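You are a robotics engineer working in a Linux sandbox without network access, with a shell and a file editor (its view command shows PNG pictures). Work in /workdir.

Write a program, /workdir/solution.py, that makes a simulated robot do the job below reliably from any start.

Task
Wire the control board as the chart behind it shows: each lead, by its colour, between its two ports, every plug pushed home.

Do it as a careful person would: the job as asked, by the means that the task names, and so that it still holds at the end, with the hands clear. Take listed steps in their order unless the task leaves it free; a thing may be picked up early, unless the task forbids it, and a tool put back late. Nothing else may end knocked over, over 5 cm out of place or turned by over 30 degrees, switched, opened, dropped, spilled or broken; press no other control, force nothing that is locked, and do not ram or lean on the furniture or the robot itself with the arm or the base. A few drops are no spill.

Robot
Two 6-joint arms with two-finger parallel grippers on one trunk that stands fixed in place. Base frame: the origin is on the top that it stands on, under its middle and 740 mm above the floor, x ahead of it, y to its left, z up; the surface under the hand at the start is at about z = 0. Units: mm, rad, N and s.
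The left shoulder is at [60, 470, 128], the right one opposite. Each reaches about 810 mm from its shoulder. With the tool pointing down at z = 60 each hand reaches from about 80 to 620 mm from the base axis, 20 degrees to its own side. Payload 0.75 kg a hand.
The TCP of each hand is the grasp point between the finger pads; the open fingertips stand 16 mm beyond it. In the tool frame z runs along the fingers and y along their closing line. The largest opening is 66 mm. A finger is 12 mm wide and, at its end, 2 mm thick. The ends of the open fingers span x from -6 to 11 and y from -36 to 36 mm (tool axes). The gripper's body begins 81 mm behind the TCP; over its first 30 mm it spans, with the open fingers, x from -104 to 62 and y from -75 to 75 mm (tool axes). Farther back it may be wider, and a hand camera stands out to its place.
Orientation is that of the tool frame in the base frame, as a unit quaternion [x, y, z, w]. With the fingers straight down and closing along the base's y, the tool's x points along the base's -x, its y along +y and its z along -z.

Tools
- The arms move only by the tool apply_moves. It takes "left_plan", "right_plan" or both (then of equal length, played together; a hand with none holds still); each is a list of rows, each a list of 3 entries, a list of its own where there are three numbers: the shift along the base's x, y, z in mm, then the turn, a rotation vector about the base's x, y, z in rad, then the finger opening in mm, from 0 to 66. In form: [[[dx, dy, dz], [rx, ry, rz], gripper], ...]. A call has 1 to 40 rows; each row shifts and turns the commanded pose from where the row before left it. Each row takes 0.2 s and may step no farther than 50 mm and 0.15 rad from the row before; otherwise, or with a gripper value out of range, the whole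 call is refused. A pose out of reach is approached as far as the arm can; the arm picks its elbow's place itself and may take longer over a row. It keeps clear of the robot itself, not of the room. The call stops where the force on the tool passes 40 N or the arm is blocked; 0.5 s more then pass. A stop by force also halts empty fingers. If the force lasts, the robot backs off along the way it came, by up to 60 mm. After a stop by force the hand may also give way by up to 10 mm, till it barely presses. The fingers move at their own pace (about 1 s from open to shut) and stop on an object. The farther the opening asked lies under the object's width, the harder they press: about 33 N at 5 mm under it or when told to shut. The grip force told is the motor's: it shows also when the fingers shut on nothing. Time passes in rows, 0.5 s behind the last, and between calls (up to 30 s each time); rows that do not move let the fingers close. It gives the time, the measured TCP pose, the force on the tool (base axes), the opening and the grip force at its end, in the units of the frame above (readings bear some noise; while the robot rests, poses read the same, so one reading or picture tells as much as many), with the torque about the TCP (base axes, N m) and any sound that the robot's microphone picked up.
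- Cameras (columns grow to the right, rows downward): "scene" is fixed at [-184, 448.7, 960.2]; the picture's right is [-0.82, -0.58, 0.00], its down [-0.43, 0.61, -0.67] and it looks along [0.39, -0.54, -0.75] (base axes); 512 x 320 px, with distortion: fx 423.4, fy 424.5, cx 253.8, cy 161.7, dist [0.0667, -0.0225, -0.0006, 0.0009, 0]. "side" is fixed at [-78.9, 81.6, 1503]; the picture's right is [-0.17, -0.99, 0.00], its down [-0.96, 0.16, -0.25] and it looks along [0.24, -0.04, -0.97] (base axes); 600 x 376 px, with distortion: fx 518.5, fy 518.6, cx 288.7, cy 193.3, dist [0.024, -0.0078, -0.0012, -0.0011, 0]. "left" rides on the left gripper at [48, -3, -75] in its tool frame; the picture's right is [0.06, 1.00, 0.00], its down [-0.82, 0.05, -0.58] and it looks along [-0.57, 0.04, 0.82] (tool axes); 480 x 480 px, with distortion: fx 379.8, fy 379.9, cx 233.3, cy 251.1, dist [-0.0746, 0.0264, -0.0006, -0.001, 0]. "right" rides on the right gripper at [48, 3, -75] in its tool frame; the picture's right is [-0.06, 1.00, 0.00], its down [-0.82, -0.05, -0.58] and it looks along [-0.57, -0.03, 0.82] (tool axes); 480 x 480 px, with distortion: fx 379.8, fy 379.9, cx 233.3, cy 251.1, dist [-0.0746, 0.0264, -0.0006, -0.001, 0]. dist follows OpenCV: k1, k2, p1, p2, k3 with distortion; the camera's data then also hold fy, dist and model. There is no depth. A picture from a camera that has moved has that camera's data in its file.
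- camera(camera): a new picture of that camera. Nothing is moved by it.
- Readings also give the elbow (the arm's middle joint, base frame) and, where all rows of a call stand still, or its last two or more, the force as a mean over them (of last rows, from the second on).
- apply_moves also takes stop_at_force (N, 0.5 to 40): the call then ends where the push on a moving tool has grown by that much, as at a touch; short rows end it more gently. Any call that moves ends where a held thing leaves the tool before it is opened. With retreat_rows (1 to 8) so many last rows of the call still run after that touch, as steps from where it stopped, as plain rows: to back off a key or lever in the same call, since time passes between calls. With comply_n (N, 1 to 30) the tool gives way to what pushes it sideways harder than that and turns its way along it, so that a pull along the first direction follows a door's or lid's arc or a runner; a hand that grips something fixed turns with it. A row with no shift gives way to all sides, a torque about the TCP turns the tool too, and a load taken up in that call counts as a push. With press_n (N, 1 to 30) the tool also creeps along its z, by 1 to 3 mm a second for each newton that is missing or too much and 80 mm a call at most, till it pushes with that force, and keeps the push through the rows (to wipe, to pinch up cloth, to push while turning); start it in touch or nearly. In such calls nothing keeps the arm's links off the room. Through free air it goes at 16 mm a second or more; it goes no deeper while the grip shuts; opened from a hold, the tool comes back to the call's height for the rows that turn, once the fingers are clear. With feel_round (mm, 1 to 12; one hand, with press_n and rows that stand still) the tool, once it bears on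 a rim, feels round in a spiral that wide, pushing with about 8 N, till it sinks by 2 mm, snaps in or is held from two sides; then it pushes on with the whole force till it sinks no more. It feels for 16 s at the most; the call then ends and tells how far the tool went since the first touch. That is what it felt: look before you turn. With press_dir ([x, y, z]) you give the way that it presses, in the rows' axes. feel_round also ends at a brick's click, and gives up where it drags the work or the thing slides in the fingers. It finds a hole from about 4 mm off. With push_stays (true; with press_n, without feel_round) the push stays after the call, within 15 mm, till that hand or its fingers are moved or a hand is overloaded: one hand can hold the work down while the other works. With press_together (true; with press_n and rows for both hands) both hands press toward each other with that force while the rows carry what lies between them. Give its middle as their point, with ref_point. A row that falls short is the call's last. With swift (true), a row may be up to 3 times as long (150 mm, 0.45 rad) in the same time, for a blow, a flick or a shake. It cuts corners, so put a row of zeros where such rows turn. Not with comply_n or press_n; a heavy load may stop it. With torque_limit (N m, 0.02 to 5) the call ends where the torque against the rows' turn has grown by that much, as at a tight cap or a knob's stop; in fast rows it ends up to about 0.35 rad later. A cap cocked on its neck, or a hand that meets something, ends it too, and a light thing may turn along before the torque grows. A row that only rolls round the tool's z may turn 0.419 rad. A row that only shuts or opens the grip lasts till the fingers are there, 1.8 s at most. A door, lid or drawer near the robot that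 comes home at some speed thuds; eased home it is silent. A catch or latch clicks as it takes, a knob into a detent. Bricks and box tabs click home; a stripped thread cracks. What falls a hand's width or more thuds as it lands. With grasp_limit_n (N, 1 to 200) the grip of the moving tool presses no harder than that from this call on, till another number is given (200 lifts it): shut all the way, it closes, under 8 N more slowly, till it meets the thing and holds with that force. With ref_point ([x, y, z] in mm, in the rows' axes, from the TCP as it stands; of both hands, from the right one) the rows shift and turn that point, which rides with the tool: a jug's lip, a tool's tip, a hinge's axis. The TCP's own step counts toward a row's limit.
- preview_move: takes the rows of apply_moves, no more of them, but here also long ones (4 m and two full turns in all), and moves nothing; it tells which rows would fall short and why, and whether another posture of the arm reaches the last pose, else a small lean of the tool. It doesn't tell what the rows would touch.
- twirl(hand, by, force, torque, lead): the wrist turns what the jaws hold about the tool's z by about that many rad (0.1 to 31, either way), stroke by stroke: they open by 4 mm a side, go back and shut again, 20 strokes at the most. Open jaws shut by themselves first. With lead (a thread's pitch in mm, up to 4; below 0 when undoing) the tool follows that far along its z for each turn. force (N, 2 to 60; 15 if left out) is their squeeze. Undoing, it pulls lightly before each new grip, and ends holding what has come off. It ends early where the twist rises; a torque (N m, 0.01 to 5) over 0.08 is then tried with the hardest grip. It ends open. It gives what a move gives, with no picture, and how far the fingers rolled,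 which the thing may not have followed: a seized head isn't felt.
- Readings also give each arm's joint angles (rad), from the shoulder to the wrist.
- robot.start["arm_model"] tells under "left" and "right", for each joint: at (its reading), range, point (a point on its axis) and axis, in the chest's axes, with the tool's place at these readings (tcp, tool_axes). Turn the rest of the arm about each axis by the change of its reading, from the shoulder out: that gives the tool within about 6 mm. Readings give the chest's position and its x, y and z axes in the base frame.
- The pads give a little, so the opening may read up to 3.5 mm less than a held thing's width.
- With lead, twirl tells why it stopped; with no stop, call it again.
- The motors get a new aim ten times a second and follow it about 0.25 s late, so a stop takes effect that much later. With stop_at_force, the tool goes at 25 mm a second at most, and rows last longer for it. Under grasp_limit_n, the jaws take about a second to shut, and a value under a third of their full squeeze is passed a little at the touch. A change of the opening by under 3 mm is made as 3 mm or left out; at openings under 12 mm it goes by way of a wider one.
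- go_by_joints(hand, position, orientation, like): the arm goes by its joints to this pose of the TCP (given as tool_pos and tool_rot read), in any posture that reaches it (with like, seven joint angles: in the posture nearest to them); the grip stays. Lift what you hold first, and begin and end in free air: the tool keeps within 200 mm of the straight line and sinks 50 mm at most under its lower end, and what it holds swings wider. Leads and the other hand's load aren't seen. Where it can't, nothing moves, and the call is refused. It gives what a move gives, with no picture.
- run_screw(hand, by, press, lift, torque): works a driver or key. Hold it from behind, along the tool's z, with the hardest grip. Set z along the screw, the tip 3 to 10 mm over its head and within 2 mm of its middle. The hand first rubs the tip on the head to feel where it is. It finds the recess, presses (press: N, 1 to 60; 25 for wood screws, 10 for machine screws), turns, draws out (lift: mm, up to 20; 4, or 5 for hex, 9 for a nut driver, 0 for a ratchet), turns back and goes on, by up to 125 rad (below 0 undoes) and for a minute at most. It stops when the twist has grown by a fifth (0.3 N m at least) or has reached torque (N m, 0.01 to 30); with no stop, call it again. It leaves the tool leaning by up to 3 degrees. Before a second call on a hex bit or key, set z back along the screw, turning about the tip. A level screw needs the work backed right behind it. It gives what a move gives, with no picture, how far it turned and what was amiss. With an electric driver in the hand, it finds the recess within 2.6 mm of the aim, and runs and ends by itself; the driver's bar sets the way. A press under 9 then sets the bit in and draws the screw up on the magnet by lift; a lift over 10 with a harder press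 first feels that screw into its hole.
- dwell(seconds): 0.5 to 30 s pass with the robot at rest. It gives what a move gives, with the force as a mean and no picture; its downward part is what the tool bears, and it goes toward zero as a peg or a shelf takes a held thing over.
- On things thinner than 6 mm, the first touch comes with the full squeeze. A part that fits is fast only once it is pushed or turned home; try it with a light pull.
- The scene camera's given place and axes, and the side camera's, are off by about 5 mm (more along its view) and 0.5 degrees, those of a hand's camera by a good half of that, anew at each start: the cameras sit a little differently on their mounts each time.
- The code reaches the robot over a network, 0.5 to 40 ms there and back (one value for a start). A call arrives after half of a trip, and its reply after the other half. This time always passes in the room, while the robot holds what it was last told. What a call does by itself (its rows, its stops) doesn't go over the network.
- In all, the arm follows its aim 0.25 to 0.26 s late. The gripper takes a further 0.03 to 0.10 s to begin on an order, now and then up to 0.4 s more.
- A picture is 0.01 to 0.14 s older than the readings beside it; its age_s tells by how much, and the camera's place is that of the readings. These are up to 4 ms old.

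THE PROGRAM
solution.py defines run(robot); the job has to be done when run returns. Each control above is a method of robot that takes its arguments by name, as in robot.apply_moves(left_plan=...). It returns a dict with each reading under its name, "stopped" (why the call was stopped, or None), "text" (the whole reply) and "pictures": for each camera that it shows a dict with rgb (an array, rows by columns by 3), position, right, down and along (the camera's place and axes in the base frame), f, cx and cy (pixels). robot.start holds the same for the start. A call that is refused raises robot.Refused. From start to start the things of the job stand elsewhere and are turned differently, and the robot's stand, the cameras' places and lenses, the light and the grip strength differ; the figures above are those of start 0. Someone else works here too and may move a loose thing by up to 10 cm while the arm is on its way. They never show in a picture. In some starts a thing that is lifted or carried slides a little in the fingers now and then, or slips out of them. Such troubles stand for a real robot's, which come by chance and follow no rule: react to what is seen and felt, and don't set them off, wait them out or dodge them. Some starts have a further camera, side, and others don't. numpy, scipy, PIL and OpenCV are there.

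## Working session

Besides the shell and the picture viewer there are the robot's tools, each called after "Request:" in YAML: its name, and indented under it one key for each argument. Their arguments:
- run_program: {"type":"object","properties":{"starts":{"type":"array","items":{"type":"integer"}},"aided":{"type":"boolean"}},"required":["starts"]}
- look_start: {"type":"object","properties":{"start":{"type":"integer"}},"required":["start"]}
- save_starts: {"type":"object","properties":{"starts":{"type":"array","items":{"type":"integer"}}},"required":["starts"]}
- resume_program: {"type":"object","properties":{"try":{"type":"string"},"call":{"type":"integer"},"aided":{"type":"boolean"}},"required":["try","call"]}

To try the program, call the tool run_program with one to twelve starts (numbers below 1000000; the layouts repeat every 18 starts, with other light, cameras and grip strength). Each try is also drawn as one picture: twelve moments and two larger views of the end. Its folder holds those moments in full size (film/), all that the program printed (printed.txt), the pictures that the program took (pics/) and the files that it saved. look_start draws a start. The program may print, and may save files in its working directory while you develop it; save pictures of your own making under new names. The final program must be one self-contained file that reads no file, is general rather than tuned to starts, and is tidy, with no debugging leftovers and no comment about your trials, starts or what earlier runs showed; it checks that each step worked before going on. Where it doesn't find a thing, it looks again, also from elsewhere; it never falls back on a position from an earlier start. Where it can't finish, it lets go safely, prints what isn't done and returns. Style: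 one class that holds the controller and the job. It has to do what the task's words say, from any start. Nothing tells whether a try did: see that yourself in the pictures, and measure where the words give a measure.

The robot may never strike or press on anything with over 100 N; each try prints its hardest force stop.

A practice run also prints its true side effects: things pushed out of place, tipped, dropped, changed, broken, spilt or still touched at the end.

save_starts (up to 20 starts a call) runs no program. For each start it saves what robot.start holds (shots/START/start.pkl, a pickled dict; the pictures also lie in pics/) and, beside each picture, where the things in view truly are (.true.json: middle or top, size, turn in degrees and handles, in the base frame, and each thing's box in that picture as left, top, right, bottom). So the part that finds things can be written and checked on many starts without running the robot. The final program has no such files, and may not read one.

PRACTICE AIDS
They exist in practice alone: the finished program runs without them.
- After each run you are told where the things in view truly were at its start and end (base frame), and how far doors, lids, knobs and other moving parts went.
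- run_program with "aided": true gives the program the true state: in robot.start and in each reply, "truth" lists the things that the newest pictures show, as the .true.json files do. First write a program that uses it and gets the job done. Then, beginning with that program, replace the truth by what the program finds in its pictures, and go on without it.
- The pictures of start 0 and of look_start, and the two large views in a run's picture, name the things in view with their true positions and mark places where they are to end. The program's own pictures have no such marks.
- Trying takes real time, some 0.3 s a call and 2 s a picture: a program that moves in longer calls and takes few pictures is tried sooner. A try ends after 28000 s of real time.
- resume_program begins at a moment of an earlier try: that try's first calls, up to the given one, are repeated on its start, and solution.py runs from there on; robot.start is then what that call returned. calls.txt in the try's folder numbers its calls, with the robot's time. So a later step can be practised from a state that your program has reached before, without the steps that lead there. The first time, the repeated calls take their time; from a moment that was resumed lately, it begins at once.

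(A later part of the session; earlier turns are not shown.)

```bash
cd /workdir && cat src/c_ctrl.py
```

```text
# ---------------------------------------------------------------------------- controller and job

class Wiring:
    """Drives the arms, keeps the calibration and the map of the bench, and does the job."""

    SLOT = {"left": slice(4, 16), "right": slice(16, 28)}

    def __init__(self, robot):
        self.robot = robot
        self.reply = robot.start
        chest = pose(np.array(self.reply["chest axes"], float).T, self.reply["chest position"])
        self.arm, self.q, self.aim, self.slack, self.mount, self.grip = {}, {}, {}, {}, {}, {}
        for hand in HANDS:
            model = self.reply["arm_model"][hand]
            real = np.linalg.norm(model["axis"], axis=1) > 0.5
            axes = np.array(model["axis"], float)[real] @ chest[:3, :3].T
            u, _, v = np.linalg.svd(np.array(model["tool_axes"], float).T)
            self.arm[hand] = {"axis": axes / np.linalg.norm(axes, axis=1)[:, None], "real": real,
                              "point": apply(chest, np.array(model["point"])[real]),
                              "at": np.array(model["at"])[real], "range": np.array(model["range"])[real],
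                              "tool": chest @ pose(u @ v, model["tcp"])}
            self.q[hand] = self.joints(hand)
            self.aim[hand] = self.q[hand].copy()
            self.slack[hand] = np.zeros(6)
            self.grip[hand] = OPEN
            self.mount[hand] = inverse(self.read_pose(hand)) @ camera_pose(self.reply["pictures"][hand])
        self.given_mount = dict(self.mount)
        self.resting = {hand: flat(*(self.arm[hand]["point"][0][:2] * [1, 0.85] + [270, 0]), 240, 0) @ downward()
                        for hand in HANDS}
        self.busy = HANDS[0]
        # The board's place, height and yaw; for each arm its joints' errors and its hand's offset.
        self.state = np.zeros(28)
        arm_doubt = np.r_[np.array([0.8, 0.8, 0.8, 2, 2, 3.5]) * DEG, 4, 4, 4, 0.4 * DEG, 0.4 * DEG, 0.4 * DEG]
        self.doubt = np.diag(np.r_[40, 40, 0.4, 8 * DEG, arm_doubt, arm_doubt] ** 2)
        self.drift = {hand: np.eye(4) for hand in HANDS}
        self.located = False
        self.tone = np.zeros((len(MAP_X), len(MAP_Y), 3), np.float32)
        self.slant = np.full(self.tone.shape[:2], np.inf)
        self.bench = np.zeros(self.tone.shape[:2], bool)
        self.stale = self.bench.copy()
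        # Each lead's ports by the chart, the colour that is in a port, and the ports that were pushed home.
        self.chart, self.plugged, self.latched = {}, {}, set()
        # For each lead: its cells of the map, its loose plugs, and the steps that were tried on it.
        self.likes, self.loose, self.tried = {}, {}, {colour: [] for colour in LEADS}
        self.snaps = 0

    # ------------------------------------------------------------------------ where the hands are

    def read_pose(self, hand):
        return pose(Rotation.from_quat(self.reply[hand + "_tool_rot"]).as_matrix(), self.reply[hand + "_tool_pos"])

    def joints(self, hand):
        return np.array(self.reply[hand + "_joint angles"], float)[self.arm[hand]["real"]]

    def board(self, state=None):
        return flat(*(self.state if state is None else state)[:4])

    def modelled(self, hand, q, state=None):
        """The pose of the fingers at joint readings q, by the calibration."""
        errors = (self.state if state is None else state)[self.SLOT[hand]]
        return forward(self.arm[hand], q + errors[:6])[0] @ nudge(errors[6:])

    def hand_pose(self, hand):
        return self.modelled(hand, self.q[hand]) @ self.drift[hand]

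    def joints_for(self, hand, target, near):
        """The joint readings at which the fingers are at target, or None."""
        errors = self.state[self.SLOT[hand]]
        q = solve(self.arm[hand], target @ inverse(nudge(errors[6:]) @ self.drift[hand]), near + errors[:6])
        return None if q is None else q - errors[:6]

    # ------------------------------------------------------------------------ moving

    def send(self, hand, aims):
        """Plays commanded joint angles, one row each or more where the step is long."""
        arm, steps, self.busy = self.arm[hand], [self.aim[hand]], hand
        for aim in aims:
            jump = gap(forward(arm, steps[-1])[0], forward(arm, aim)[0])
            count = int(max(np.linalg.norm(jump[:3]) / 45, np.linalg.norm(jump[3:]) / 0.135))
            steps += list(np.linspace(steps[-1], aim, count + 2)[1:])
        for first in range(0, len(steps) - 1, 40):
            poses = [forward(arm, aim)[0] for aim in steps[first:first + 41]]
            rows = [[step[:3].tolist(), step[3:].tolist(), float(self.grip[hand])] for step in map(gap, poses, poses[1:])]
            self.aim[hand] = steps[first + len(rows)]
            self.reply = self.robot.apply_moves(**{hand + "_plan": rows})
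            self.q = {each: self.joints(each) for each in HANDS}
            self.snaps += "snap" in str(self.reply.get("heard"))
            if "pop" in str(self.reply.get("heard")):
                self.latched.clear()
            if self.reply["stopped"] or "out of reach" in self.reply["text"]:
                self.aim[hand], self.slack[hand] = self.q[hand].copy(), np.zeros(6)
                return False
        return True

    def stiction(self, hand, q):
        reach = np.linalg.norm(forward(self.arm[hand], q)[0][:2, 3] - self.arm[hand]["point"][0][:2])
        return STICTION + STICTION_BY_REACH * reach / 1000

    def follow(self, hand, path, rest=0):
        """Leads the joints through the readings in path, aiming ahead by what friction takes."""
        start = previous = self.q[hand]
        aim, slack, aims = self.aim[hand], self.slack[hand], []
        for q in path:
            step, band = q - previous, self.stiction(hand, q)
            leaning = np.where(np.abs(step) > 0.03 * DEG, np.sign(step) * band, np.clip(slack, -band, band))
            aim, slack, previous = aim + step + leaning - slack, leaning, q
            aims.append(aim)
        if not self.send(hand, aims + aims[-1:] * rest):
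            return False
        moved = (self.q[hand] - start) * np.sign(slack) > 0.15 * DEG
        self.slack[hand] = np.where(moved, slack, np.clip(slack + previous - self.q[hand], -band, band))
        return True

    def strain(self, hand, q):
        """Above 0 where a posture comes too near the trunk, a wall beside the bench or a joint's end."""
        arm, side = self.arm[hand], 1 if hand == "left" else -1
        elbow = apply(chain(arm, q)[2], arm["point"][2])
        room = max(side * arm["point"][0][1] + 20, side * self.state[1] + BOARD_END + ELBOW_ROOM if self.located else 0)
        return max(q[0] - 1.29, (side * elbow[1] - room) / 300, 0.55 - q[2], q[2] - 2.95, 0.45 - q[4], q[4] - 2.12,
                   abs(q[5]) - 2.95, -0.9 - q[0])

    def route(self, hand, targets, start, q, pace=28.0, leeway=0.02):
        """Joint readings along straight lines from start through the targets, or None."""
        path, allowed = [], max(self.strain(hand, q) + 0.02, leeway)
        for target in targets:
            miss = gap(start, target)
            count = max(1, int(np.ceil(max(np.linalg.norm(miss[:3]) / pace, np.linalg.norm(miss[3:]) / 0.1))))
            for share in np.arange(1, count + 1) / count:
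                between = pose(pose(miss[3:] * share)[:3, :3] @ start[:3, :3], start[:3, 3] + miss[:3] * share)
                q = self.joints_for(hand, between, q)
                if q is None or self.strain(hand, q) > allowed:
                    return None
                path.append(q)
            start = target
        return path

    def go(self, hand, *targets, pace=28.0, rest=0, leeway=0.07):
        path = self.route(hand, targets, self.hand_pose(hand), self.q[hand], pace, leeway)
        say('   no route') if path is None else 0  #D
        return path is not None and self.follow(hand, path, rest)

    def rise(self, hand, height):
        """Lifts the hand straight up to a height, unless it is there."""
        start = self.hand_pose(hand)
        return start[2, 3] > height - 5 or self.go(hand, raised(start, height - start[2, 3]), leeway=0.4)

    def set_grip(self, hand, opening):
        self.grip[hand] = opening
        self.send(hand, [self.aim[hand]])
        return self.reply[hand + "_gripper_width"]

    def holds(self, hand):
        return self.grip[hand] == 0 and self.reply[hand + "_gripper_width"] > 1.5

    # ------------------------------------------------------------------------ looking

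    def snap(self, hand):
        view = dict(self.robot.camera(camera=hand)["pictures"][hand], hand=hand)
        smooth = cv2.GaussianBlur(view["rgb"].astype(np.float32), (0, 0), 0.7)
        view.update(root=np.sqrt(smooth), log=np.log(smooth + 12), tone=np.log(smooth + 4), q=self.q[hand].copy(),
                    opening=self.reply[hand + "_gripper_width"], eye=self.hand_pose(hand) @ self.mount[hand],
                    hidden=[3 * port for port in self.plugged])
        view["free"] = free_of_fingers(view, self.mount[hand], view["opening"])
        pixels, shown, slant = overhead(view, MAP_X[::5], MAP_Y[::5], 0.0)
        shown &= self.bench[::5, ::5]
        wood = sample(view["tone"], pixels)[shown][np.argsort(slant[shown])[:600]]
        view["tone"] -= np.median(wood, 0) if len(wood) > 50 else np.log(np.float32(WOOD))
        return view

    def register(self, view, coarse=False, least=4):
        """Finds the board in a picture, and by it the hand's true pose; the calibration learns from that."""
        hand, q = view["hand"], view["q"]
        # The board's pose in the hand's frame, about a pivot at the fingers, and its doubt.
        expected = inverse(self.modelled(hand, q)) @ self.board()
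        pivot = inverse(expected) @ pose(expected[:3, :3], (0, 0, 20))

        def seen_from(state):
            return inverse(self.modelled(hand, q, state)) @ self.board(state) @ pivot

        base = seen_from(self.state)
        slope = np.zeros((6, len(self.state)))
        for k in np.r_[0:4, self.SLOT[hand]]:
            slope[:, k] = offset(inverse(base) @ seen_from(self.state + 1e-4 * np.eye(len(self.state))[k])) / 1e-4
        prior = slope @ self.doubt @ slope.T + spread(0.6, 0.8, 0.5, 0.25, 0.2, 0.25)
        T = inverse(self.mount[hand]) @ base

        def measure(T, each):
            T = T @ inverse(pivot)
            rows = find_edges(view, T, BOARD_EDGES, each, 1.5 + each / 3) if each >= 2 else find_marks(view, T, each)
            if len(rows):
                rows[:, :3] = apply(inverse(pivot), rows[:, :3])
            return rows

        z = np.zeros(6)
        if coarse:
            score, found = match_board(view, T @ inverse(pivot), 30)
            if score < 0.45:
                return 0
            z = fit(view, T, prior, measure, (14, 9, 6, 4), offset(inverse(T) @ found @ pivot))[0]
        z, left, residual = fit(view, T, prior, measure, (0.8, 0.4, 0.3), z)
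        good = int(np.sum(np.abs(residual) < 2.5))
        if good < least or good < 0.7 * len(residual):
            return 0
        gain = self.doubt @ slope.T @ np.linalg.inv(prior)
        self.state = self.state + gain @ z
        self.doubt = self.doubt - gain @ (prior - left) @ gain.T
        true = self.board() @ pivot @ inverse(base @ nudge(z))
        self.drift[hand] = inverse(self.modelled(hand, q)) @ true
        view["eye"] = true @ self.mount[hand]
        return good
```

```bash
cd /workdir && cat src/d_look.py src/e_hand.py
```

```text
    # ------------------------------------------------------------------------ travelling

    def reaches(self, hand, target):
        """Joint readings for a pose, if the arm can take it without strain."""
        shoulder, side = self.arm[hand]["point"][0], 1 if hand == "left" else -1
        wrist = apply(target, (0, 0, -200))
        waist = np.arctan2(wrist[1] - shoulder[1], wrist[0] - shoulder[0])
        body = apply(target, grid((-104, -20, 62), (-75, 0, 75), [-95]))[:, :2]
        if np.hypot(*wrist[:2]) < 170 or np.hypot(*body[1]) < 85 or np.hypot(*(body - shoulder[:2]).T).min() < 75:
            return None
        q = self.joints_for(hand, target, np.array([-side * waist, 0.2, 1.5, 0.0, 1.3,
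                                                    -side * wrap(waist - heading(target) + np.pi)]))
        return q if q is not None and self.strain(hand, q) < 0 else None

    def swing(self, hand, target):
        """Joint readings evenly between the arm's posture and that for target, if the hand stays up on the way."""
        start, end = self.q[hand], self.reaches(hand, target)
        if end is None:
            return None
        path = list(np.linspace(start, end, 2 + int(np.max(np.abs(end - start) / [0.04, 0.04, 0.05, 0.08, 0.06, 0.08])))[1:])
        floor = min(self.hand_pose(hand)[2, 3], target[2, 3], 90) - 3
        return path if all(self.modelled(hand, q)[2, 3] > floor for q in path) else None

    def travel(self, hand, target, height=110.0, rest=1):
        """Goes to a pose by way of a safe height, after the other hand has made room."""
        other = HANDS[hand == "left"]
        if target is not self.resting[hand] and not self.park(other):
            return False
        start = self.hand_pose(hand)
        rise, above = (raised(end, max(height - end[2, 3], 0)) for end in (start, target))
        middle = flat(*(self.arm[hand]["point"][0][:2] * [1, 0.55] + [270, 0]), max(height, 160), 0) @ downward()
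        for stations in ([rise, above], [rise, pose(middle[:3, :3], (rise[:3, 3] + above[:3, 3]) / 2), above],
                         [rise, middle, above], [raised(start, 30), middle, raised(target, 30)]):
            path = self.route(hand, stations + [target], start, self.q[hand])
            if path is not None:
                return self.follow(hand, path, rest)
        for station in (self.resting[hand], above):
            path = self.swing(hand, station) if self.rise(hand, 90) else None
            if path is None or not self.follow(hand, path):
                return False
        return self.go(hand, target, rest=rest)

    def park(self, hand):
        def parked():
            return np.linalg.norm(gap(self.hand_pose(hand), self.resting[hand])[:3]) < 60

        if not parked():
            self.travel(hand, self.resting[hand], rest=0)
        return parked()

    # ------------------------------------------------------------------------ finding the board

    def viewpoint(self, hand, point, distance, yaw, lean, row=110):
        """The hand's pose from which a point shows in the middle of the given row of its picture."""
        sight = np.array([0, (row - 250) / 380, 1])
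        ahead = apply(self.mount[hand], distance * sight / np.linalg.norm(sight))
        return flat(*point, yaw) @ downward(lean) @ pose(shift=-ahead)

    def nearer_hand(self, point):
        return min(HANDS, key=lambda hand: np.linalg.norm(self.arm[hand]["point"][0][:2] - point[:2]))

    def learn_mount(self, hand, views):
        mount = find_mount(views, self.given_mount[hand])
        if mount is not None:
            self.mount[hand] = mount
            for view in views:
                view["free"] = free_of_fingers(view, mount, view["opening"])
                view["eye"] = self.modelled(hand, view["q"]) @ mount
        return mount is not None

    def find_board(self):
        """Looks from one place after the other till the board's ports and labels are made out."""
        for x, y in ((330, -150), (330, 150), (230, -200), (230, 200), (430, -300), (430, 300)):
            hand, views = self.nearer_hand(np.array([x, y])), []
            for aside, yaw in ((-40, 12), (40, -12), (0, 0)):
                if self.travel(hand, flat(x + aside / 2, y + aside, 230, yaw * DEG) @ downward(), rest=2):
                    views.append(self.snap(hand))
            if len(views) < 3 or not self.learn_mount(hand, views):
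                continue
            for view in views[::-1]:
                for place in spot_board(view):
                    self.state[:4] = place
                    if self.register(view, coarse=True, least=12):
                        self.located = True
                        return hand
        return None

    def calibrate(self, hand):
        """Learns an arm's errors from pictures of the board taken in different postures."""
        side = 1 if hand == "left" else -1
        shoulder = apply(inverse(self.board()), self.arm[hand]["point"][0])[1]
        middle = side * np.clip(side * shoulder - 280, 60, 250)
        good = 0
        for stage in (((0, 270, 0, -5), (40, 230, 25, 10), (-40, 230, -25, 5)),
                      ((30, 170, -30, 15), (-30, 170, 30, 0), (0, 135, 0, 12), (0, 260, -15 * side, 25))):
            views = []
            for aside, distance, yaw, lean in stage:
                point = apply(self.board(), (0, middle + side * aside, PORT_Z))
                target = self.viewpoint(hand, point, distance, self.state[3] + yaw * DEG, lean * DEG, 230)
                if self.reaches(hand, target) is not None and self.travel(hand, target, rest=2):
                    views.append(self.snap(hand))
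            if not good and (not views or not self.learn_mount(hand, views)):
                return False
            good += sum(bool(self.register(view, coarse=True, least=8)) for view in views)
            if not good:
                return False
        return good >= 3

    # ------------------------------------------------------------------------ the map of the bench

    def chart_bench(self, view, steepest=0.95):
        """Enters a picture into the map wherever it is newer, or looks down more steeply."""
        pixels, shown, slant = overhead(view, MAP_X, MAP_Y, 6.0)
        tone = sample(view["tone"], pixels)
        coarse = np.uint8(np.clip(tone[::4, ::4] * (shown & self.bench)[::4, ::4, None] * 80 + 128.5, 0, 255))
        tone -= (cv2.resize(cv2.medianBlur(coarse, 15), shown.shape[::-1]) - np.float32(128)) / 80
        better = shown & (slant < steepest) & (slant < self.slant)
        self.tone[better], self.slant[better] = tone[better], slant[better]

    def forget(self):
        """Lets new pictures replace what the map holds."""
        self.slant[np.isfinite(self.slant)] = 9.0

    def overlook(self, point, distance=330.0):
        """Takes a picture of the bench round a point, with whichever hand gets there."""
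        first = self.nearer_hand(point)
        for lean, row in ((-18, 150), (-8, 150), (0, 190), (10, 220)):
            for hand in (first, HANDS[first == "left"]):
                for yaw in np.array([0, 45, 90, 135, -45, -90, 170]) * (-DEG if hand == "left" else DEG):
                    target = self.viewpoint(hand, (*point[:2], 0), distance, yaw, lean * DEG, row)
                    if self.reaches(hand, target) is not None:
                        self.grip[hand] = OPEN
                        if self.travel(hand, target, rest=2):
                            view = self.snap(hand)
                            self.chart_bench(view)
                            return view
        return None

    def survey(self, wanted):
        """Takes new pictures till they cover the wanted cells of the map, and those that are stale."""
        self.forget()
        self.tone[self.stale] = 0
        cells, wanted = CELLS[::5, ::5], ((wanted | self.stale) & self.bench)[::5, ::5]
        self.stale[:] = False
        point = self.hand_pose(self.busy)[:3, 3]
        for _ in range(16):
            unseen = cv2.GaussianBlur((wanted & (self.slant[::5, ::5] > 1)).astype(np.float32), (0, 0), 10)
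            if unseen.max() < 0.1:
                break
            worth = unseen * wanted / (1 + np.linalg.norm(cells - point, axis=-1) / 2000)
            point = cells[np.unravel_index(worth.argmax(), worth.shape)]
            self.overlook(point)
            wanted = wanted & (np.linalg.norm(cells - point, axis=-1) > 45)

    def lay_out_bench(self):
        """Marks the cells of the map that lie before the board and clear of the robot."""
        self.bench = (apply(inverse(self.board()), CELLS)[..., 0] < -LIP - 2) & (CELLS[..., 0] > 20) & ~around((0, 0), 60)
        for hand in HANDS:
            self.bench &= ~around(self.arm[hand]["point"][0], 105)

    def strip(self, depth, reach):
        """The cells up to so far before the board, and so far to either side of its middle."""
        x, y, _ = np.moveaxis(apply(inverse(self.board()), CELLS), -1, 0)
        return (x > -depth) & (np.abs(y) < reach)

    # ------------------------------------------------------------------------ seeing a plug from close by

    def see_lying(self, view, colour, plug, doubt):
        """A lying plug's pose from a close picture, or None; doubt is how far it may be from where it was."""
        height = girth(colour)[1]
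        expected = inverse(view["eye"]) @ plug
        steps = np.linspace(-1, 1, 11)
        guess, _ = search_plug(view, expected, colour, grid([0], [0], steps[1::2] * 2 * doubt * DEG),
                               grid(np.linspace(-2, 2, 21) * doubt, steps * doubt * 0.6, [0]))
        loose, share = fit_plug(view, guess, colour, spread(3, 3, 4, 8, 6, 4), guess)
        seen = view["eye"] @ loose
        middle, eye = body_middle(seen), view["eye"][:3, 3]
        say('   lying', round(share, 2), np.r_[middle[2] - height / 2, np.degrees(np.arcsin(seen[2, :2]))], (inverse(plug) @ seen)[:2, 3]); note(plug=loose, col=colour, stage='lying')  #D
        if abs(middle[2] - height / 2) < 2.5 and abs(seen[2, 0]) < 0.08:
            middle = eye + (middle - eye) * (eye[2] - height / 2) / (eye[2] - middle[2])
            level = inverse(view["eye"]) @ flat(*middle, heading(seen)) @ pose(shift=-MIDDLE)
            seen = view["eye"] @ fit_plug(view, level, colour, spread(3, 3, 0.3, 0.3, 0.3, 4), level)[0]
        return seen if share > 0.45 else None

    def see_held(self, view, colour, held):
        """The held plug's pose in the hand's frame, or None where the picture doesn't show it there."""
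        mount = self.mount[view["hand"]]
        expected = inverse(mount) @ held
        guess, _ = search_plug(view, expected, colour, grid([0], np.arange(-16, 17, 2) * DEG, [0]),
                               grid([-1, 0, 1], [0], [-0.5, 0, 0.5]))
        seen, share = fit_plug(view, expected, colour, about_pads(spread(1, 0.3, 0.4, 0.7, 5, 0.7)), guess)
        if share < 0.75:
            guess, _ = search_plug(view, expected, colour, grid([0], np.arange(-36, 37, 4) * DEG, [0]),
                                   grid(np.arange(-10, 10.1, 0.8), [0], np.arange(-7, 4.1, 1.2)))
            slipped, more = fit_plug(view, guess, colour, spread(3, 0.3, 2, 0.7, 5, 0.7), guess)
            slip = offset(inverse(expected) @ slipped)
            if more > share + 0.1 + 0.02 * np.linalg.norm(slip[:3]) + 0.01 * abs(slip[4]) / DEG:
                seen, share = slipped, more
        say('   held', round(share, 2), degs(offset(inverse(expected) @ seen))); note(plug=seen, col=colour, stage='held')  #D
        return mount @ seen if share > 0.4 else None

    def see_plugged(self, hand, port):
        """How far the plug in a port stands out from being home, or None where there is no such plug."""
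        colour, best = self.plugged[port], (0.25, None)
        for aside in (0, 20, -20):
            self.grip[hand] = 30
            target = raised(self.socket(port) @ flat(0, 0, 0, aside * DEG) @ usual_grip(colour), 45)
            if not self.travel(hand, target, height=0):
                continue
            view = dict(self.snap(hand), plugged=True)
            if not self.register(view) and not self.register(view, coarse=True):
                continue
            expected = inverse(view["eye"]) @ self.socket(port)
            guess, _ = search_plug(view, expected, colour, np.zeros((1, 3)), grid(np.arange(-11, 2, 0.7), *[(-1, 0, 1)] * 2))
            seen, share = fit_plug(view, expected, colour, spread(6, 0.5, 0.3, 1, 1.5, 1.5), guess)
            say('   plugged', port, round(share, 2), degs(offset(inverse(expected) @ seen))); note(plug=seen, col=colour, stage='plugged')  #D
            if share > best[0]:
                best = (share, -(inverse(expected) @ seen)[0, 3])
            if share > 0.45:
                break
        return best[1]

    # ------------------------------------------------------------------------ taking and putting down

    def hover(self, hand, target):
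        """Enters a picture from a little above a grip into the map."""
        self.grip[hand] = 40
        if not self.travel(hand, raised(target, 50), rest=2):
            return None
        view = self.snap(hand)
        self.forget()
        self.chart_bench(view, 1.2)
        return view

    def settle(self, hand, target, tries):
        """Goes to a pose nearby and corrects what friction leaves; False if the hand comes down on something."""
        for _ in range(tries):
            moved = self.go(hand, target, pace=10, rest=1)
            miss = gap(target, self.hand_pose(hand))[:3]
            if not moved or (miss[2] > 2 and self.reply[hand + "_force"][2] > 8):
                say('   blocked', miss, self.reply[hand + '_force'])  #D
                return False
            if np.linalg.norm(miss) < 0.8:
                break
        return True

    def let_go(self, hand):
        """Takes the load off the fingers, opens them and rises."""
        if self.grip[hand] == 0:
            self.follow(hand, [self.q[hand]])
            self.set_grip(hand, 26)
        self.rise(hand, 80)

    def pick(self, hand, colour, plug, slew):
        """Takes a lying plug by its sides and lifts it; gives its pose in the hand's frame, or None."""
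        (width, height), grip = girth(colour), usual_grip(colour)
        self.grip[hand] = width + 9 + 15 * abs(slew)
        for over, tries in ((18, 1), (7, 1), (0, 3)):
            level = slewed(flat(*plug[:2, 3], height / 2, heading(plug)), slew)
            if not self.settle(hand, raised(level @ grip, over), tries):
                return None
            if over != 7:
                seen = self.see_lying(self.snap(hand), colour, plug, 2.5)
                plug = plug if seen is None else seen
        shift = offset(grip @ inverse(self.hand_pose(hand)) @ slewed(plug, slew)) * [1, 0, 1, 0, 1, 0]
        opening = self.set_grip(hand, 0)
        say('   gripped', opening, degs(shift), round(slew / DEG))  #D
        if width - 0.5 < opening < width + 6:
            self.set_grip(hand, opening + 4)
            opening = self.set_grip(hand, 0)
            say('   gripped', opening)  #D
        if not width - 2.7 < opening < width + 1:
            return None
        self.go(hand, raised(self.hand_pose(hand), 30), rest=1)
        return self.see_held(self.snap(hand), colour, inverse(grip) @ nudge(shift))

    def put_back(self, hand, stations):
        """Carries what the hand still holds back along the stations, and lets go of it at the first."""
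        if self.holds(hand):
            nearest = np.argmin([np.linalg.norm(gap(self.hand_pose(hand), station)[:3]) for station in stations])
            self.go(hand, *stations[nearest::-1])
        self.let_go(hand)

    # ------------------------------------------------------------------------ plugging in

    def socket(self, port, out=0.0, up=0.0):
        """The pose of a plug that is home in a port, or so far before and above that."""
        return self.board() @ pose(shift=(-out, PORTS[port][0], PORT_Z + up))

    def nose_place(self, hand, nose, port):
        """Where a point of the hand is from a port's mouth, in the board's axes, and how the joints shift it."""
        T, J = forward(self.arm[hand], self.q[hand])
        mouth = inverse(self.socket(port))
        return apply(mouth @ self.hand_pose(hand), nose), mouth[:3, :3] @ (J[:3] + np.cross(J[3:].T, T[:3, :3] @ nose).T)

    def line_up(self, hand, nose, port, place):
        """Short, fine moves of the nose till it is at the mouth; the wrist's joints, which move in jerks, stay as they are."""
        at, J = self.nose_place(hand, nose, port)
        for out, gain in ((2.5, 1.0),) + ((0.3, 0.7),) * 7:
            way = (place - at - [out, 0, 0]) * gain
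            way[0] = max(way[0], -1.5)
            self.follow(hand, [self.q[hand] + np.r_[np.linalg.solve(J[:, :3], way), 0, 0, 0]], rest=1)
            at, J = self.nose_place(hand, nose, port)
            say('   crept', 0, at - place)  #D
            if at[0] > -1.3 and np.abs(at - place)[1:].max() < 0.8:
                break

    def push(self, hand, nose, port, length, place):
        """Pushes the nose along the port's axis with a growing force, till it snaps home or proves to be on the face.

        Gives how deep it went.
        """
        unloaded, lag = self.aim[hand] - self.slack[hand] - self.q[hand], self.slack[hand][:3]
        wrist, lift, snaps = self.aim[hand][3:], 0.0, self.snaps
        at, J = self.nose_place(hand, nose, port)
        for force in range(4, 29, 4):
            lift += 0.5 * (place[2] - at[2]) * (force > 4)
            way = np.clip(length + 0.7 - at[0], 0.5, 2.5), (place[1] - at[1]) * (at[0] < -0.8), place[2] - at[2] + lift
            aim = np.r_[self.q[hand][:3] + unloaded[:3] + lag + np.linalg.solve(J[:, :3], way), wrist]
            aim += J[0] / 1000 * force / STIFFNESS
            free = self.send(hand, [(self.aim[hand] + aim) / 2, aim, aim])
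            at, J = self.nose_place(hand, nose, port)
            say('   push', force, at, self.reply[hand + '_force'])  #D
            if free:
                self.slack[hand] = aim - self.q[hand] - unloaded
            if self.snaps > snaps:
                self.latched.add(port)
                return length
            if at[0] < 4 and np.abs(at - place)[1:].max() > 2.3:
                return 0
            if not free or (force >= 8 and at[0] < min(force / 4 - 1.2, 3)) or at[0] > length + 3:
                break
        return at[0]

    def insert(self, hand, colour, held, port):
        """Brings the held plug into a port; False if it sits badly in the fingers or finds no way in."""
        length = nose_length(colour)
        for aside, up in ((0, 0), (0, 0), (0, 0.9), (0, -0.9), (1, 0), (-1, 0), (0, 1.8), (0, -1.8)):
            if not self.go(hand, self.socket(port, length + 35, 5) @ inverse(held), pace=15, rest=1) and not self.holds(hand):
                return False
            view = self.snap(hand)
            marks = self.register(view) or self.register(view, coarse=True)
            held = self.see_held(view, colour, held)
            if held is None or not sits_well(held, colour):
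                return False
            if not marks or not all(self.go(hand, self.socket(port, length + out) @ inverse(held), pace=10, rest=rest)
                                    for out, rest in ((20, 0), (11, 1))):
                continue
            marks = self.register(self.snap(hand))
            say('   marks', marks)  #D
            nose, place = apply(held, (length, 0, 0)), np.array([0, aside, up])
            self.line_up(hand, nose, port, place)
            if self.push(hand, nose, port, length, place) > 3:
                return True
            self.go(hand, self.socket(port, length + 8) @ inverse(held), pace=12)
        return False

    def secure(self, hand, port):
        """Looks whether the plug in a port is home; if not, or if it wasn't heard to latch, pushes it on."""
        colour = self.plugged[port]
        grip, length = grip_on(girth(colour), ALONG + 2), nose_length(colour)
        for tries_left in (3, 2, 1, 0):
            out = self.see_plugged(hand, port)
            if out is None:
                del self.plugged[port]
                self.latched.discard(port)
                self.stale |= around(self.socket(port, 80)[:3, 3], 100)
                return False
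            home = out < 0.8 and port in self.latched
            if home or not tries_left:
                return home
            self.grip[hand] = girth(colour)[0] + 9
            if all(self.settle(hand, raised(self.socket(port, out) @ grip, over), 2) for over in (18, 0)):
                nose = apply(inverse(self.hand_pose(hand)) @ self.socket(port, out), (length, 0, 0))
                self.set_grip(hand, 0)
                if self.push(hand, nose, port, length, np.zeros(3)) > length - 0.5:
                    self.latched.add(port)
            self.let_go(hand)
```

```bash
cd /workdir && cat src/f_plan.py src/g_job.py src/x_dev.py
```

```text
    # ------------------------------------------------------------------------ taking stock

    def free_ports(self, colour):
        return [port for port in self.chart[colour] if port not in self.plugged]

    def take_stock(self):
        """Reads the leads and their loose plugs off the map."""
        field = self.bench & self.strip(450, 500)
        self.likes = {colour: (likeness(self.tone, colour) * field).astype(np.float32) for colour in LEADS}
        self.likes["white"] *= ~widened(self.likes["blue"] > 0.5, 2.5)
        for colour, ports in self.chart.items():
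            ends, self.loose[colour] = [self.socket(port) for port in ports if port in self.plugged], []
            for plug in spot_plugs(self.likes[colour], LEADS[colour][0]) if len(ends) < 2 else []:
                if not ends or (len(ends) == 1 and 50 < apart(plug, ends[0]) < CABLE + 2 * BODY + 25):
                    ends.append(plug)
                    self.loose[colour].append(plug)

    def extent(self, colour):
        """The cells of the map that a lead with a loose plug covers, and those next to them."""
        labels = cv2.connectedComponents(np.uint8(widened(self.likes[colour] > 0.4, 10)))[1]
        own = [labels[around(body_middle(plug), 3)].max() for plug in self.loose[colour]]
        return widened(np.isin(labels, own) & (labels > 0), 10)

    def look_for(self, colour):
        """Looks where a lead should be, and ever farther round that, till all its loose plugs are found."""
        near = self.extent(colour) & ~self.stale
        for wanted in (near, widened(near | self.extent(colour) | self.stale, 110), self.strip(400, 480)):
            self.survey(wanted)
            self.take_stock()
            if len(self.loose[colour]) == len(self.free_ports(colour)):
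                break

    def loops(self):
        """The cells of the map that the wired leads hang over or enclose."""
        cells = np.zeros(self.bench.shape, np.float32)
        for colour, ports in self.chart.items():
            if not self.free_ports(colour):
                left, right = (PORTS[port][0] for port in ports)
                radius, depth = max((left - right) / 2 + 10, 48), 168 - 0.37 * (left - right)
                ends = map_pixels(apply(self.board(), [(x, (left + right) / 2, 0) for x in (0, radius - depth)]))
                cv2.line(cells, *np.int32(ends).tolist(), 1.0, int(2 * radius))
        return cells

    def other_leads(self, colour):
        """The cells of the map that are taken by all but this lead."""
        cells = np.max([like for each, like in self.likes.items() if each != colour], 0) > 0.45
        cells &= ~widened(self.likes[colour] > 0.5, 1.5)
        for each, plugs in self.loose.items():
            for plug in plugs:
                nose = apply(plug, (nose_length(each) / 2, 0, 0))
                cells = cells & ~around(nose, 10) if each == colour else cells | around(nose, 6)
        return cells

    def room(self, colour):
        """How far each cell of the map is from all that is in the way of this lead."""
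        return room_from(self.other_leads(colour) | ~(self.bench & self.strip(450, 500)))

    def urgency(self, colour):
        """Lowest for the lead to go on with: one half wired, else one that lies on top and near the board."""
        if len(self.free_ports(colour)) == 1 or not self.loose[colour]:
            return 0
        cable = np.array([point for plug in self.loose[colour] for point in
                          [*apply(plug, grid(np.arange(-4, -BODY, -4), [0], [0])),
                           *(T[:3, 3] for T in follow_cable(self.likes[colour], plug, CABLE / 2))]])
        others = [self.likes[each] for each in self.chart if each != colour and self.free_ports(each)]
        above = np.max([read_map(like, cable) for like in others], 0) > 0.5 if others else False
        covered = np.sum(above & (read_map(self.likes[colour], cable) < 0.4))
        return 40 * min(covered, 3) - np.mean(apply(inverse(self.board()), cable)[:, 0])

    # ------------------------------------------------------------------------ planning

    def clear_of_board(self, target, width):
        """Whether fingers that open round a thing of this width stay off the modules and the plugs in them."""
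        hand = inverse(self.board()) @ target
        flare = apply(hand, grid((-16, 20), np.array([-1, 1]) * (width / 2 + 29.5), [-32]))
        x, y, _ = apply(hand, grid((-8, 4, 16), np.linspace(-1, 1, 7) * (width / 2 + 18), [-12])).T
        return (np.all((flare[:, 0] < -1) | (np.abs(flare[:, 1]) > BOARD_END))
                and not any(np.any((x > -BODY - BOOT) & (np.abs(y - PORTS[port][0]) < 9)) for port in self.plugged))

    def on_bench(self, point):
        return read_map(self.bench.view(np.uint8), point + grid((-12, 12), (-12, 12), [0])).all()

    def may_lie(self, T):
        """Whether a place is on the open bench before the board."""
        x, y, _ = apply(inverse(self.board()), T[:3, 3])
        return x < -50 and abs(y) < BOARD_END + 40 and T[0, 3] > 70 and self.on_bench(T[:3, 3])

    def can_turn(self, hand, start, end, turn):
        """Whether the arm reaches two poses, and its wrist can turn from one to the other by about so much."""
        first = self.reaches(hand, start)
        last = None if first is None else self.reaches(hand, end)
        if last is None or min(first[2], last[2]) < 0.75:
            return False
        return abs((last[5] - last[0] - first[5] + first[0]) * (1 if hand == "left" else -1) - turn) < np.pi

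    def feasible(self, hand, poses):
        """Whether the arm can come down to the first of these poses, go through them all and rise again."""
        poses = [raised(poses[0], 50), *poses, raised(poses[-1], 50)]
        q = self.reaches(hand, poses[0])
        return q is not None and self.route(hand, poses[1:], poses[0], q, 60) is not None

    def other_end(self, colour, plug):
        """The pose of a lead's other plug, and its port if it is plugged in."""
        for port in self.chart[colour]:
            if port in self.plugged:
                return self.socket(port), port
        others = [other for other in self.loose[colour] if other is not plug]
        return others[0] if others else bent(plug, 0, CABLE + BODY), None

    def turn_home(self, plug, other, port, taken):
        """The turn that points a plug at its port without winding up the cable; taken is the other plug's port."""
        way = wrap(bearing(other[:3, 3], plug[:3, 3]) - self.state[3])
        if taken is not None:
            way = wrap(way - np.pi) + (np.pi if port < taken else -np.pi)
        return -way - wrap(heading(plug) - self.state[3] - way)

    def carriers(self, colour, plug, port, turn):
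        """The hands that can take a lying plug and bring it to a port, each with the least slew that it needs."""
        grip, found = usual_grip(colour), []
        for hand in HANDS:
            if self.reaches(hand, self.socket(port) @ grip) is None:
                continue
            for slew in np.array([0, 12, 24]) * np.sign(turn) * DEG:
                target = slewed(plug, slew) @ grip
                if (self.clear_of_board(target, girth(colour)[0])
                        and self.can_turn(hand, target, self.socket(port) @ grip, turn - slew)):
                    found.append((hand, slew))
                    break
        return found

    def awkwardness(self, colour, plug, other, taken, ports, room, loops, weight=1):
        """What speaks against leaving a loose plug in a place; weight is that of its lying badly for the hands."""
        body = apply(plug, [(0, 0, 0), MIDDLE, (-BODY, 0, 0)])
        cost = 1.5 * max(30 - read_map(room, body).min(), 0) + 50 * read_map(loops, body).max()
        turns = {port: self.turn_home(plug, other, port, taken) for port in ports}
        slews = [abs(slew) for port in ports for _, slew in self.carriers(colour, plug, port, turns[port])]
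        return cost + 12 * min(map(abs, turns.values())) + weight * min(slews + [50 * DEG]) / DEG + 60 * (not self.may_lie(plug))

    def hindrance(self, colour, room, target, width, kind):
        """What speaks against a grip: too little room for the fingers, and that it was tried before."""
        clearance = finger_room(room, target, width)
        repeats = sum(each == kind and apart(target, before) < 12 for each, before in self.tried[colour])
        return np.inf if clearance < 2.5 else 40 * max(6 - clearance, 0) + (60 if kind == "shift" else 120) * repeats

    def wirings(self, colour, room, loops):
        """Ways to bring a loose plug to a port, as costs and the arguments of wire()."""
        grip, free = usual_grip(colour), self.free_ports(colour)
        for plug, port in itertools.product(self.loose[colour], free):
            other, taken = self.other_end(colour, plug)
            turn = self.turn_home(plug, other, port, taken)
            hands = self.carriers(colour, plug, port, turn)
            start = np.r_[plug[:2, 3], CARRY]
            end = self.socket(port, nose_length(colour) + 35, CARRY - PORT_Z)[:3, 3]
            aside = apply(inverse(self.board()), start)[1]
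            tugs = [apply(self.board(), (x, np.clip(aside + y, -340, 340), CARRY))
                    for x in (-200, -290) for y in (-150, -75, 0, 75, 150)] if taken is None else []
            for stops in [[]] + [[tug] for tug in tugs if self.on_bench(tug)] if hands else []:
                points = np.array([start, *stops, end])
                cost = 0.04 * np.linalg.norm(np.diff(points, axis=0), axis=1).sum()
                if taken is None:
                    dragged = trail([*points, self.socket(port, 40)[:3, 3]], body_middle(other), loops)
                    root = self.socket(port, 50)[:3, 3]
                    way = self.state[3] + np.pi + np.clip(wrap(bearing(root, dragged[0]) - self.state[3] - np.pi), -1.55, 1.55)
                    length = max(np.linalg.norm((dragged[0] - root)[:2]), TRAIL[0])
                    tail = flat(*root[:2], plug[2, 3], way) @ pose(shift=(length, 0, 0) - MIDDLE)
                    crossed = np.sin(bearing(other[:3, 3], start) - self.state[3]) * (1 if port == free[1] else -1)
                    cost += 60 * dragged[1] + 300 * dragged[2] + 120 * max(crossed, 0)
                    cost += self.awkwardness(colour, tail, self.socket(port), port, [sum(free) - port], room, loops)
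                else:
                    tail = other
                    cost += 60 * read_map(loops, start)[0] + 12 * abs(turn)
                for hand, slew in hands:
                    stations = [flat(*start, heading(plug) + slew)]
                    stations += [T for stop in stops for T in glide(stations[0], stop, 0)]
                    stations += glide(stations[-1], end, turn - slew)
                    stretch = np.linalg.norm(self.arm[hand]["point"][0][:2] - points[[0, -1], :2], axis=1) @ (0.02, 0.05)
                    extra = self.hindrance(colour, room, slewed(plug, slew) @ grip, girth(colour)[0], hand)
                    yield cost + stretch + extra + abs(slew) / DEG, (colour, hand, plug, slew, port, stations, tail)

    def shifts(self, colour, room, loops):
        """Ways to lay a loose plug in a better place, by its body or its cable, as costs and the arguments of shift()."""
        for plug in self.loose[colour]:
            other, taken = self.other_end(colour, plug)
            holds = [(BODY / 2, plug @ pose(shift=MIDDLE), girth(colour))]
            holds += [(BODY + STEP * (k + 1), T, (THICK, THICK))
                      for k, T in enumerate(follow_cable(self.likes[colour], plug, 160)) if k >= 5 and k % 3 == 2]
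            grips = []
            for (back, hold, size), flip, tilt in itertools.product(holds, (0, np.pi), (0, 20, -20)):
                grip = flat(0, 0, 0, flip) @ grip_on(size, 5, LEAN, tilt * DEG)
                cost = self.hindrance(colour, room, hold @ grip, size[0], "shift") + abs(tilt) + flip
                cost += 0.4 * back + 1.5 * max(back - 110, 0) + 150 * read_map(loops, hold[:3, 3])[0]
                if cost < np.inf and read_map(self.likes[colour], hold[:3, 3])[0] > 0.4 and self.clear_of_board(hold @ grip, size[0]):
                    grips += [(cost, back, hold, size, grip, hand) for hand in HANDS if self.reaches(hand, hold @ grip) is not None]
            for back in list(dict.fromkeys(each[1] for each in sorted(grips, key=lambda each: each[0])))[:5]:
                ways = [each for each in grips if each[1] == back]
                hold = ways[0][2]
                for bend, twist in itertools.product(np.arange(-120, 121, 20) * DEG, np.array([0, 35, -35]) * DEG):
                    place = bent(other, bend, (CABLE + BODY - back) * (0.9 if twist else 0.96))
                    place = flat(*place[:2, 3], hold[2, 3], heading(place) + twist)
                    goal = place @ inverse(hold) @ plug
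                    change = np.linalg.norm(gap(plug, goal) * [1, 1, 1, 70, 70, 70])
                    if change < 35 or not self.may_lie(place) or not self.may_lie(goal):
                        continue
                    cost = 0.05 * change + 15 * abs(twist) + 8 * abs(bend) + 60 * read_map(loops, place[:3, 3])[0]
                    cost += self.awkwardness(colour, goal, other, taken, self.free_ports(colour), room, loops, 4 if back < BODY else 1.5)
                    stations = [raised(hold, LIFT)]
                    stations += glide(stations[0], raised(place, LIFT)[:3, 3], wrap(heading(place) - heading(hold)))
                    for extra, _, _, size, grip, hand in ways:
                        yield cost + extra, (colour, hand, hold, size, grip, stations, goal)

    def can_wire(self, colour, hand, plug, slew, port, stations, _):
        path = [slewed(plug, slew), *stations, self.socket(port, 40), self.socket(port)]
        return self.feasible(hand, [T @ usual_grip(colour) for T in path])

    def can_shift(self, _, hand, hold, size, grip, stations, __):
        place = raised(stations[-1], -LIFT)
        return (self.clear_of_board(place @ grip, size[0])
                and self.can_turn(hand, hold @ grip, place @ grip, wrap(heading(place) - heading(hold)))
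                and self.feasible(hand, [T @ grip for T in [hold, *stations, place]]))

    def cheapest(self, ways, possible):
        """The cheapest of the ways that the arms can go, as its cost and arguments."""
        ways = sorted((way for way in ways if way[0] < np.inf), key=lambda way: way[0])
        return next((way for way in ways if possible(*way[1])), (np.inf, None))

    # ------------------------------------------------------------------------ the job

    def wire(self, colour, hand, plug, slew, port, stations, tail):
        """Takes a plug, carries it to its port and pushes it home."""
        grip = usual_grip(colour)
        self.tried[colour].append((hand, slewed(plug, slew) @ grip))
        view = self.hover(hand, slewed(plug, slew) @ grip)
        if view is None:
            return
        self.take_stock()
        plug = next((T for T in self.loose[colour] if apart(T, plug) < 25 and T[:, 0] @ plug[:, 0] > 0.9), plug)
        seen = self.see_lying(view, colour, plug, 5)
        if seen is None or finger_room(self.room(colour), slewed(seen, slew) @ grip, girth(colour)[0]) < 2.5:
            say('  not takeable', seen is None)  #D
            return
        held = self.pick(hand, colour, seen, slew)
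        stations = [T @ grip for T in [raised(slewed(seen, slew), 2), *stations]]
        if held is None or not sits_well(held, colour):
            self.put_back(hand, stations[:1])
            return
        self.stale |= self.extent(colour)
        if self.go(hand, *stations[1:]) and self.insert(hand, colour, held, port):
            self.let_go(hand)
            self.plugged[port] = colour
            self.stale |= around(body_middle(tail), 60) | around(self.socket(port, 90)[:3, 3], 40)
            self.secure(hand, port)
        else:
            self.put_back(hand, stations)

    def shift(self, colour, hand, hold, size, grip, stations, goal):
        """Takes a lead by a plug or by its cable, and lays that end down elsewhere."""
        self.tried[colour].append(("shift", hold @ grip))
        if self.hover(hand, hold @ grip) is None:
            return
        self.take_stock()
        across = np.arange(-size[0] / 2 - 8, size[0] / 2 + 8.1, 0.5)
        profile = read_map(self.likes[colour], apply(hold, grid((-4, 0, 4), across, [0]))).reshape(3, -1).mean(0)
        target = hold @ pose(shift=(0, profile @ across / max(profile.sum(), 1), 0)) @ grip
        if profile.sum() < size[0] or finger_room(self.room(colour), target, size[0]) < 2.5:
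            say('  no cable', profile.sum())  #D
            return
        self.grip[hand] = size[0] + 9
        if all(self.settle(hand, raised(target, over), tries) for over, tries in ((18, 1), (7, 1), (0, 3))):
            opening = self.set_grip(hand, 0)
            say('  pinched', opening)  #D
            if opening < size[0] + 2:
                self.stale |= self.extent(colour) | around(goal[:3, 3], 60)
                stations = [T @ grip for T in stations]
                if not self.go(hand, *stations, pace=18):
                    self.put_back(hand, [raised(target, 3), *stations])
                    return
                for over in (15, 1.5 if size[0] > THICK else 6):
                    self.settle(hand, raised(stations[-1], over - LIFT), 1)
        self.let_go(hand)

    def advance(self, colour):
        """One step on with a lead: a plug into its port if that can well be done, else into a better place."""
        self.look_for(colour)
        room, loops = self.room(colour), self.loops()
        say('LEAD', colour, [degs(offset(inverse(self.board()) @ T))[[0, 1, 5]] for T in self.loose[colour]], 't', self.reply['t']); dump(self)  #D
        cost, wiring = self.cheapest(self.wirings(colour, room, loops), self.can_wire)
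        if cost > DETOUR + 30:
            other_cost, shifting = self.cheapest(self.shifts(colour, room, loops), self.can_shift)
            if other_cost + DETOUR < cost:
                say(' SHIFT', round(other_cost), shifting[1], shifting[3][0], cost, apply(inverse(self.board()), [shifting[2][:3, 3], shifting[5][-1][:3, 3], shifting[6][:3, 3]])[:, :2].ravel(), np.degrees(heading(shifting[6])))  #D
                self.shift(*shifting)
                return
        if wiring:
            say(' WIRE', round(cost), wiring[1], wiring[4], round(wiring[3] / DEG), apply(inverse(self.board()), [T[:3, 3] for T in [wiring[2]] + wiring[5][4:-4] + [wiring[6]]])[:, :2].ravel())  #D
            self.wire(*wiring)
        else: say(' NO WAY')  #D

    def wire_all(self):
        """Works on each open lead in turn, till it is wired or has had its share of steps."""
        waiting = [colour for colour in self.chart if self.free_ports(colour)]
        while waiting:
            self.survey(self.stale)
            self.take_stock()
            for colour in waiting:
                if not self.loose[colour]:
                    self.look_for(colour)
            say('ORDER', {c: round(self.urgency(c)) for c in waiting})  #D
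            colour = min(waiting, key=self.urgency)
            waiting.remove(colour)
            for _ in range(8):
                if self.free_ports(colour):
                    self.advance(colour)

    def check_all(self):
        """Looks at each plug once more and pushes home what has come loose; gives the leads that aren't done."""
        home = set()
        for port in sorted(self.plugged):
            hand = self.nearer_hand(self.socket(port)[:3, 3])
            if self.travel(hand, raised(self.socket(port) @ usual_grip(self.plugged[port]), 45), 90, 0) and self.secure(hand, port):
                home.add(port)
        return [colour for colour, ports in self.chart.items() if not set(ports) <= home & self.latched]

    def prepare(self):
        """Finds the board, calibrates the arms and reads the chart; gives what went wrong, if anything."""
        for hand in HANDS:
            self.park(hand)
        first = self.find_board()
        if first is None:
            return "the board wasn't found"
        for hand in (first, HANDS[first == "left"]):
            if not self.calibrate(hand) and not self.calibrate(hand):
                return f"the {hand} hand's camera couldn't make out the board"
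        self.lay_out_bench()
        chart_pictures(self)  #D
        self.chart = {"red": (0, 1), "blue": (2, 4), "white": (3, 5), "orange": (6, 8), "yellow": (7, 9), "green": (10, 11)}
        return None

    def run(self):
        trouble = self.prepare()
        if trouble is None:
            self.survey(self.strip(330, 420))
            for _ in range(3):
                self.wire_all()
                undone = self.check_all()
                if not undone:
                    break
            else:
                trouble = "leads not wired or not home: " + ", ".join(undone)
        for hand in (self.busy, HANDS[self.busy == "left"]):
            self.let_go(hand)
            self.park(hand)
        print("All leads are wired." if trouble is None else "Not done: " + trouble)


import pickle as _pickle, time as _time
np.set_printoptions(suppress=True, linewidth=220, precision=1)
_out = open('out.txt', 'w', buffering=1)
class Tap:
    """development only: records every call"""
    def __init__(self, robot):
        self._r = robot; self.start = robot.start; self.Refused = robot.Refused; self.log = [('start', {}, self.slim(robot.start))]; self.truth = robot.start.get('truth'); Tap.me = self
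    def slim(self, r):
        r = dict(r); r['pictures'] = {c: dict(p, rgb=cv2.imencode('.png', p['rgb'])[1]) for c, p in r.get('pictures', {}).items()}; return r
    def __getattr__(self, name):
        def call(**kw):
            r = getattr(self._r, name)(**kw); self.log.append((name, kw, self.slim(r)))
            if r.get('truth'): self.truth = r['truth']
            t = [l for l in r['text'].split('\n') if not l.startswith(('left_', 'right_', 'chest', 't:', 'left joints allow', 'right joints allow', 'stops so far', 'hardest', 'taken', 'picture'))]
            t = ' '.join(t)
            for a, b in (('the commanded pose is now the measured one', ''), ('(the readings are from after the stop)', ''), ('tool went since the first touch', 'went'), ('it sank and bears again, or is held from two sides', 'sank'), ('hand out of reach, approached as far as the arm can', 'OOR'), ('the force on the tool passed its limit', 'FORCE'), ('stopped in row', 'row')): t = t.replace(a, b)
            if t and name != 'camera': say('      !!', t[:160])
            return r
        return call
    def save(self): _pickle.dump(self.log, open('log.pkl', 'wb'))
def say(*a): print(f'[{len(Tap.me.log)-1}]', *a, file=_out)
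def degs(z): return np.r_[z[:3], np.degrees(z[3:])]
def note(**kw): Tap.me.log[-1][2].setdefault('note', {}).update(kw)
def tplug(name, near):
    c = [t for t in Tap.me.truth or [] if t['name'] == name + ' plug']
    if not c: return np.eye(4), 0
    t = min(c, key=lambda t: np.hypot(*(np.array(t['centre'][:2]) - near[:2])))
    return flat(*t['centre'], (t['yaw'] + 90) * DEG) @ pose(shift=(t['size'][2] / 2 - SHAPES[LEADS[name][0]]['nose'][0], 0, 0)), t['tilt']
_snap = Wiring.snap
def _snap2(self, h):
    v = _snap(self, h); note(eye=v['eye'], mount=self.mount[h], board=self.board(), state=self.state.copy(), aim=self.aim[h].copy()); return v
Wiring.snap = _snap2
MAPS = []
def chart_pictures(w):
    sheet = w.board() @ pose((0, 25 * DEG, 0), (109, 0, 0))
    for aside in (120, -120) if w.busy == 'left' else (-120, 120):
        point = apply(sheet, (0, aside, 225)); first = w.nearer_hand(point)
        for (yaw, lean), hand in itertools.product(((15, 40), (30, 35), (42, 30)), (first, HANDS[first == 'left'])):
            target = w.viewpoint(hand, point, 380, w.state[3] + yaw * (-DEG if hand == 'left' else DEG), lean * DEG, 150)
            if w.reaches(hand, target) is not None and w.travel(hand, target, rest=2):
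                w.snap(hand); say('chart', hand, yaw, lean); note(stage='chart'); break
def dump(w):
    MAPS.append(dict(i=len(Tap.me.log) - 1, tone=np.int8(np.clip(w.tone * 40, -127, 127)), seen=np.isfinite(w.slant), state=w.state.copy(), plugged=dict(w.plugged), tried={k: list(v) for k, v in w.tried.items()}))
def run(robot):
    import gzip, traceback
    tap = Tap(robot)
    try:
        w = Wiring(tap); w.run(); say('END t', w.reply['t'], 'snaps', w.snaps, sorted(w.plugged))
        w.forget(); w.survey(w.strip(130, 280)); dump(w)
        for h in HANDS: w.park(h)
    except Exception as e:
        say('CRASH', traceback.format_exc()); print('crash', repr(e)[:100])
    tap.save()
    with gzip.open('maps.pkl.gz', 'wb', 1) as f: _pickle.dump(MAPS, f)
```

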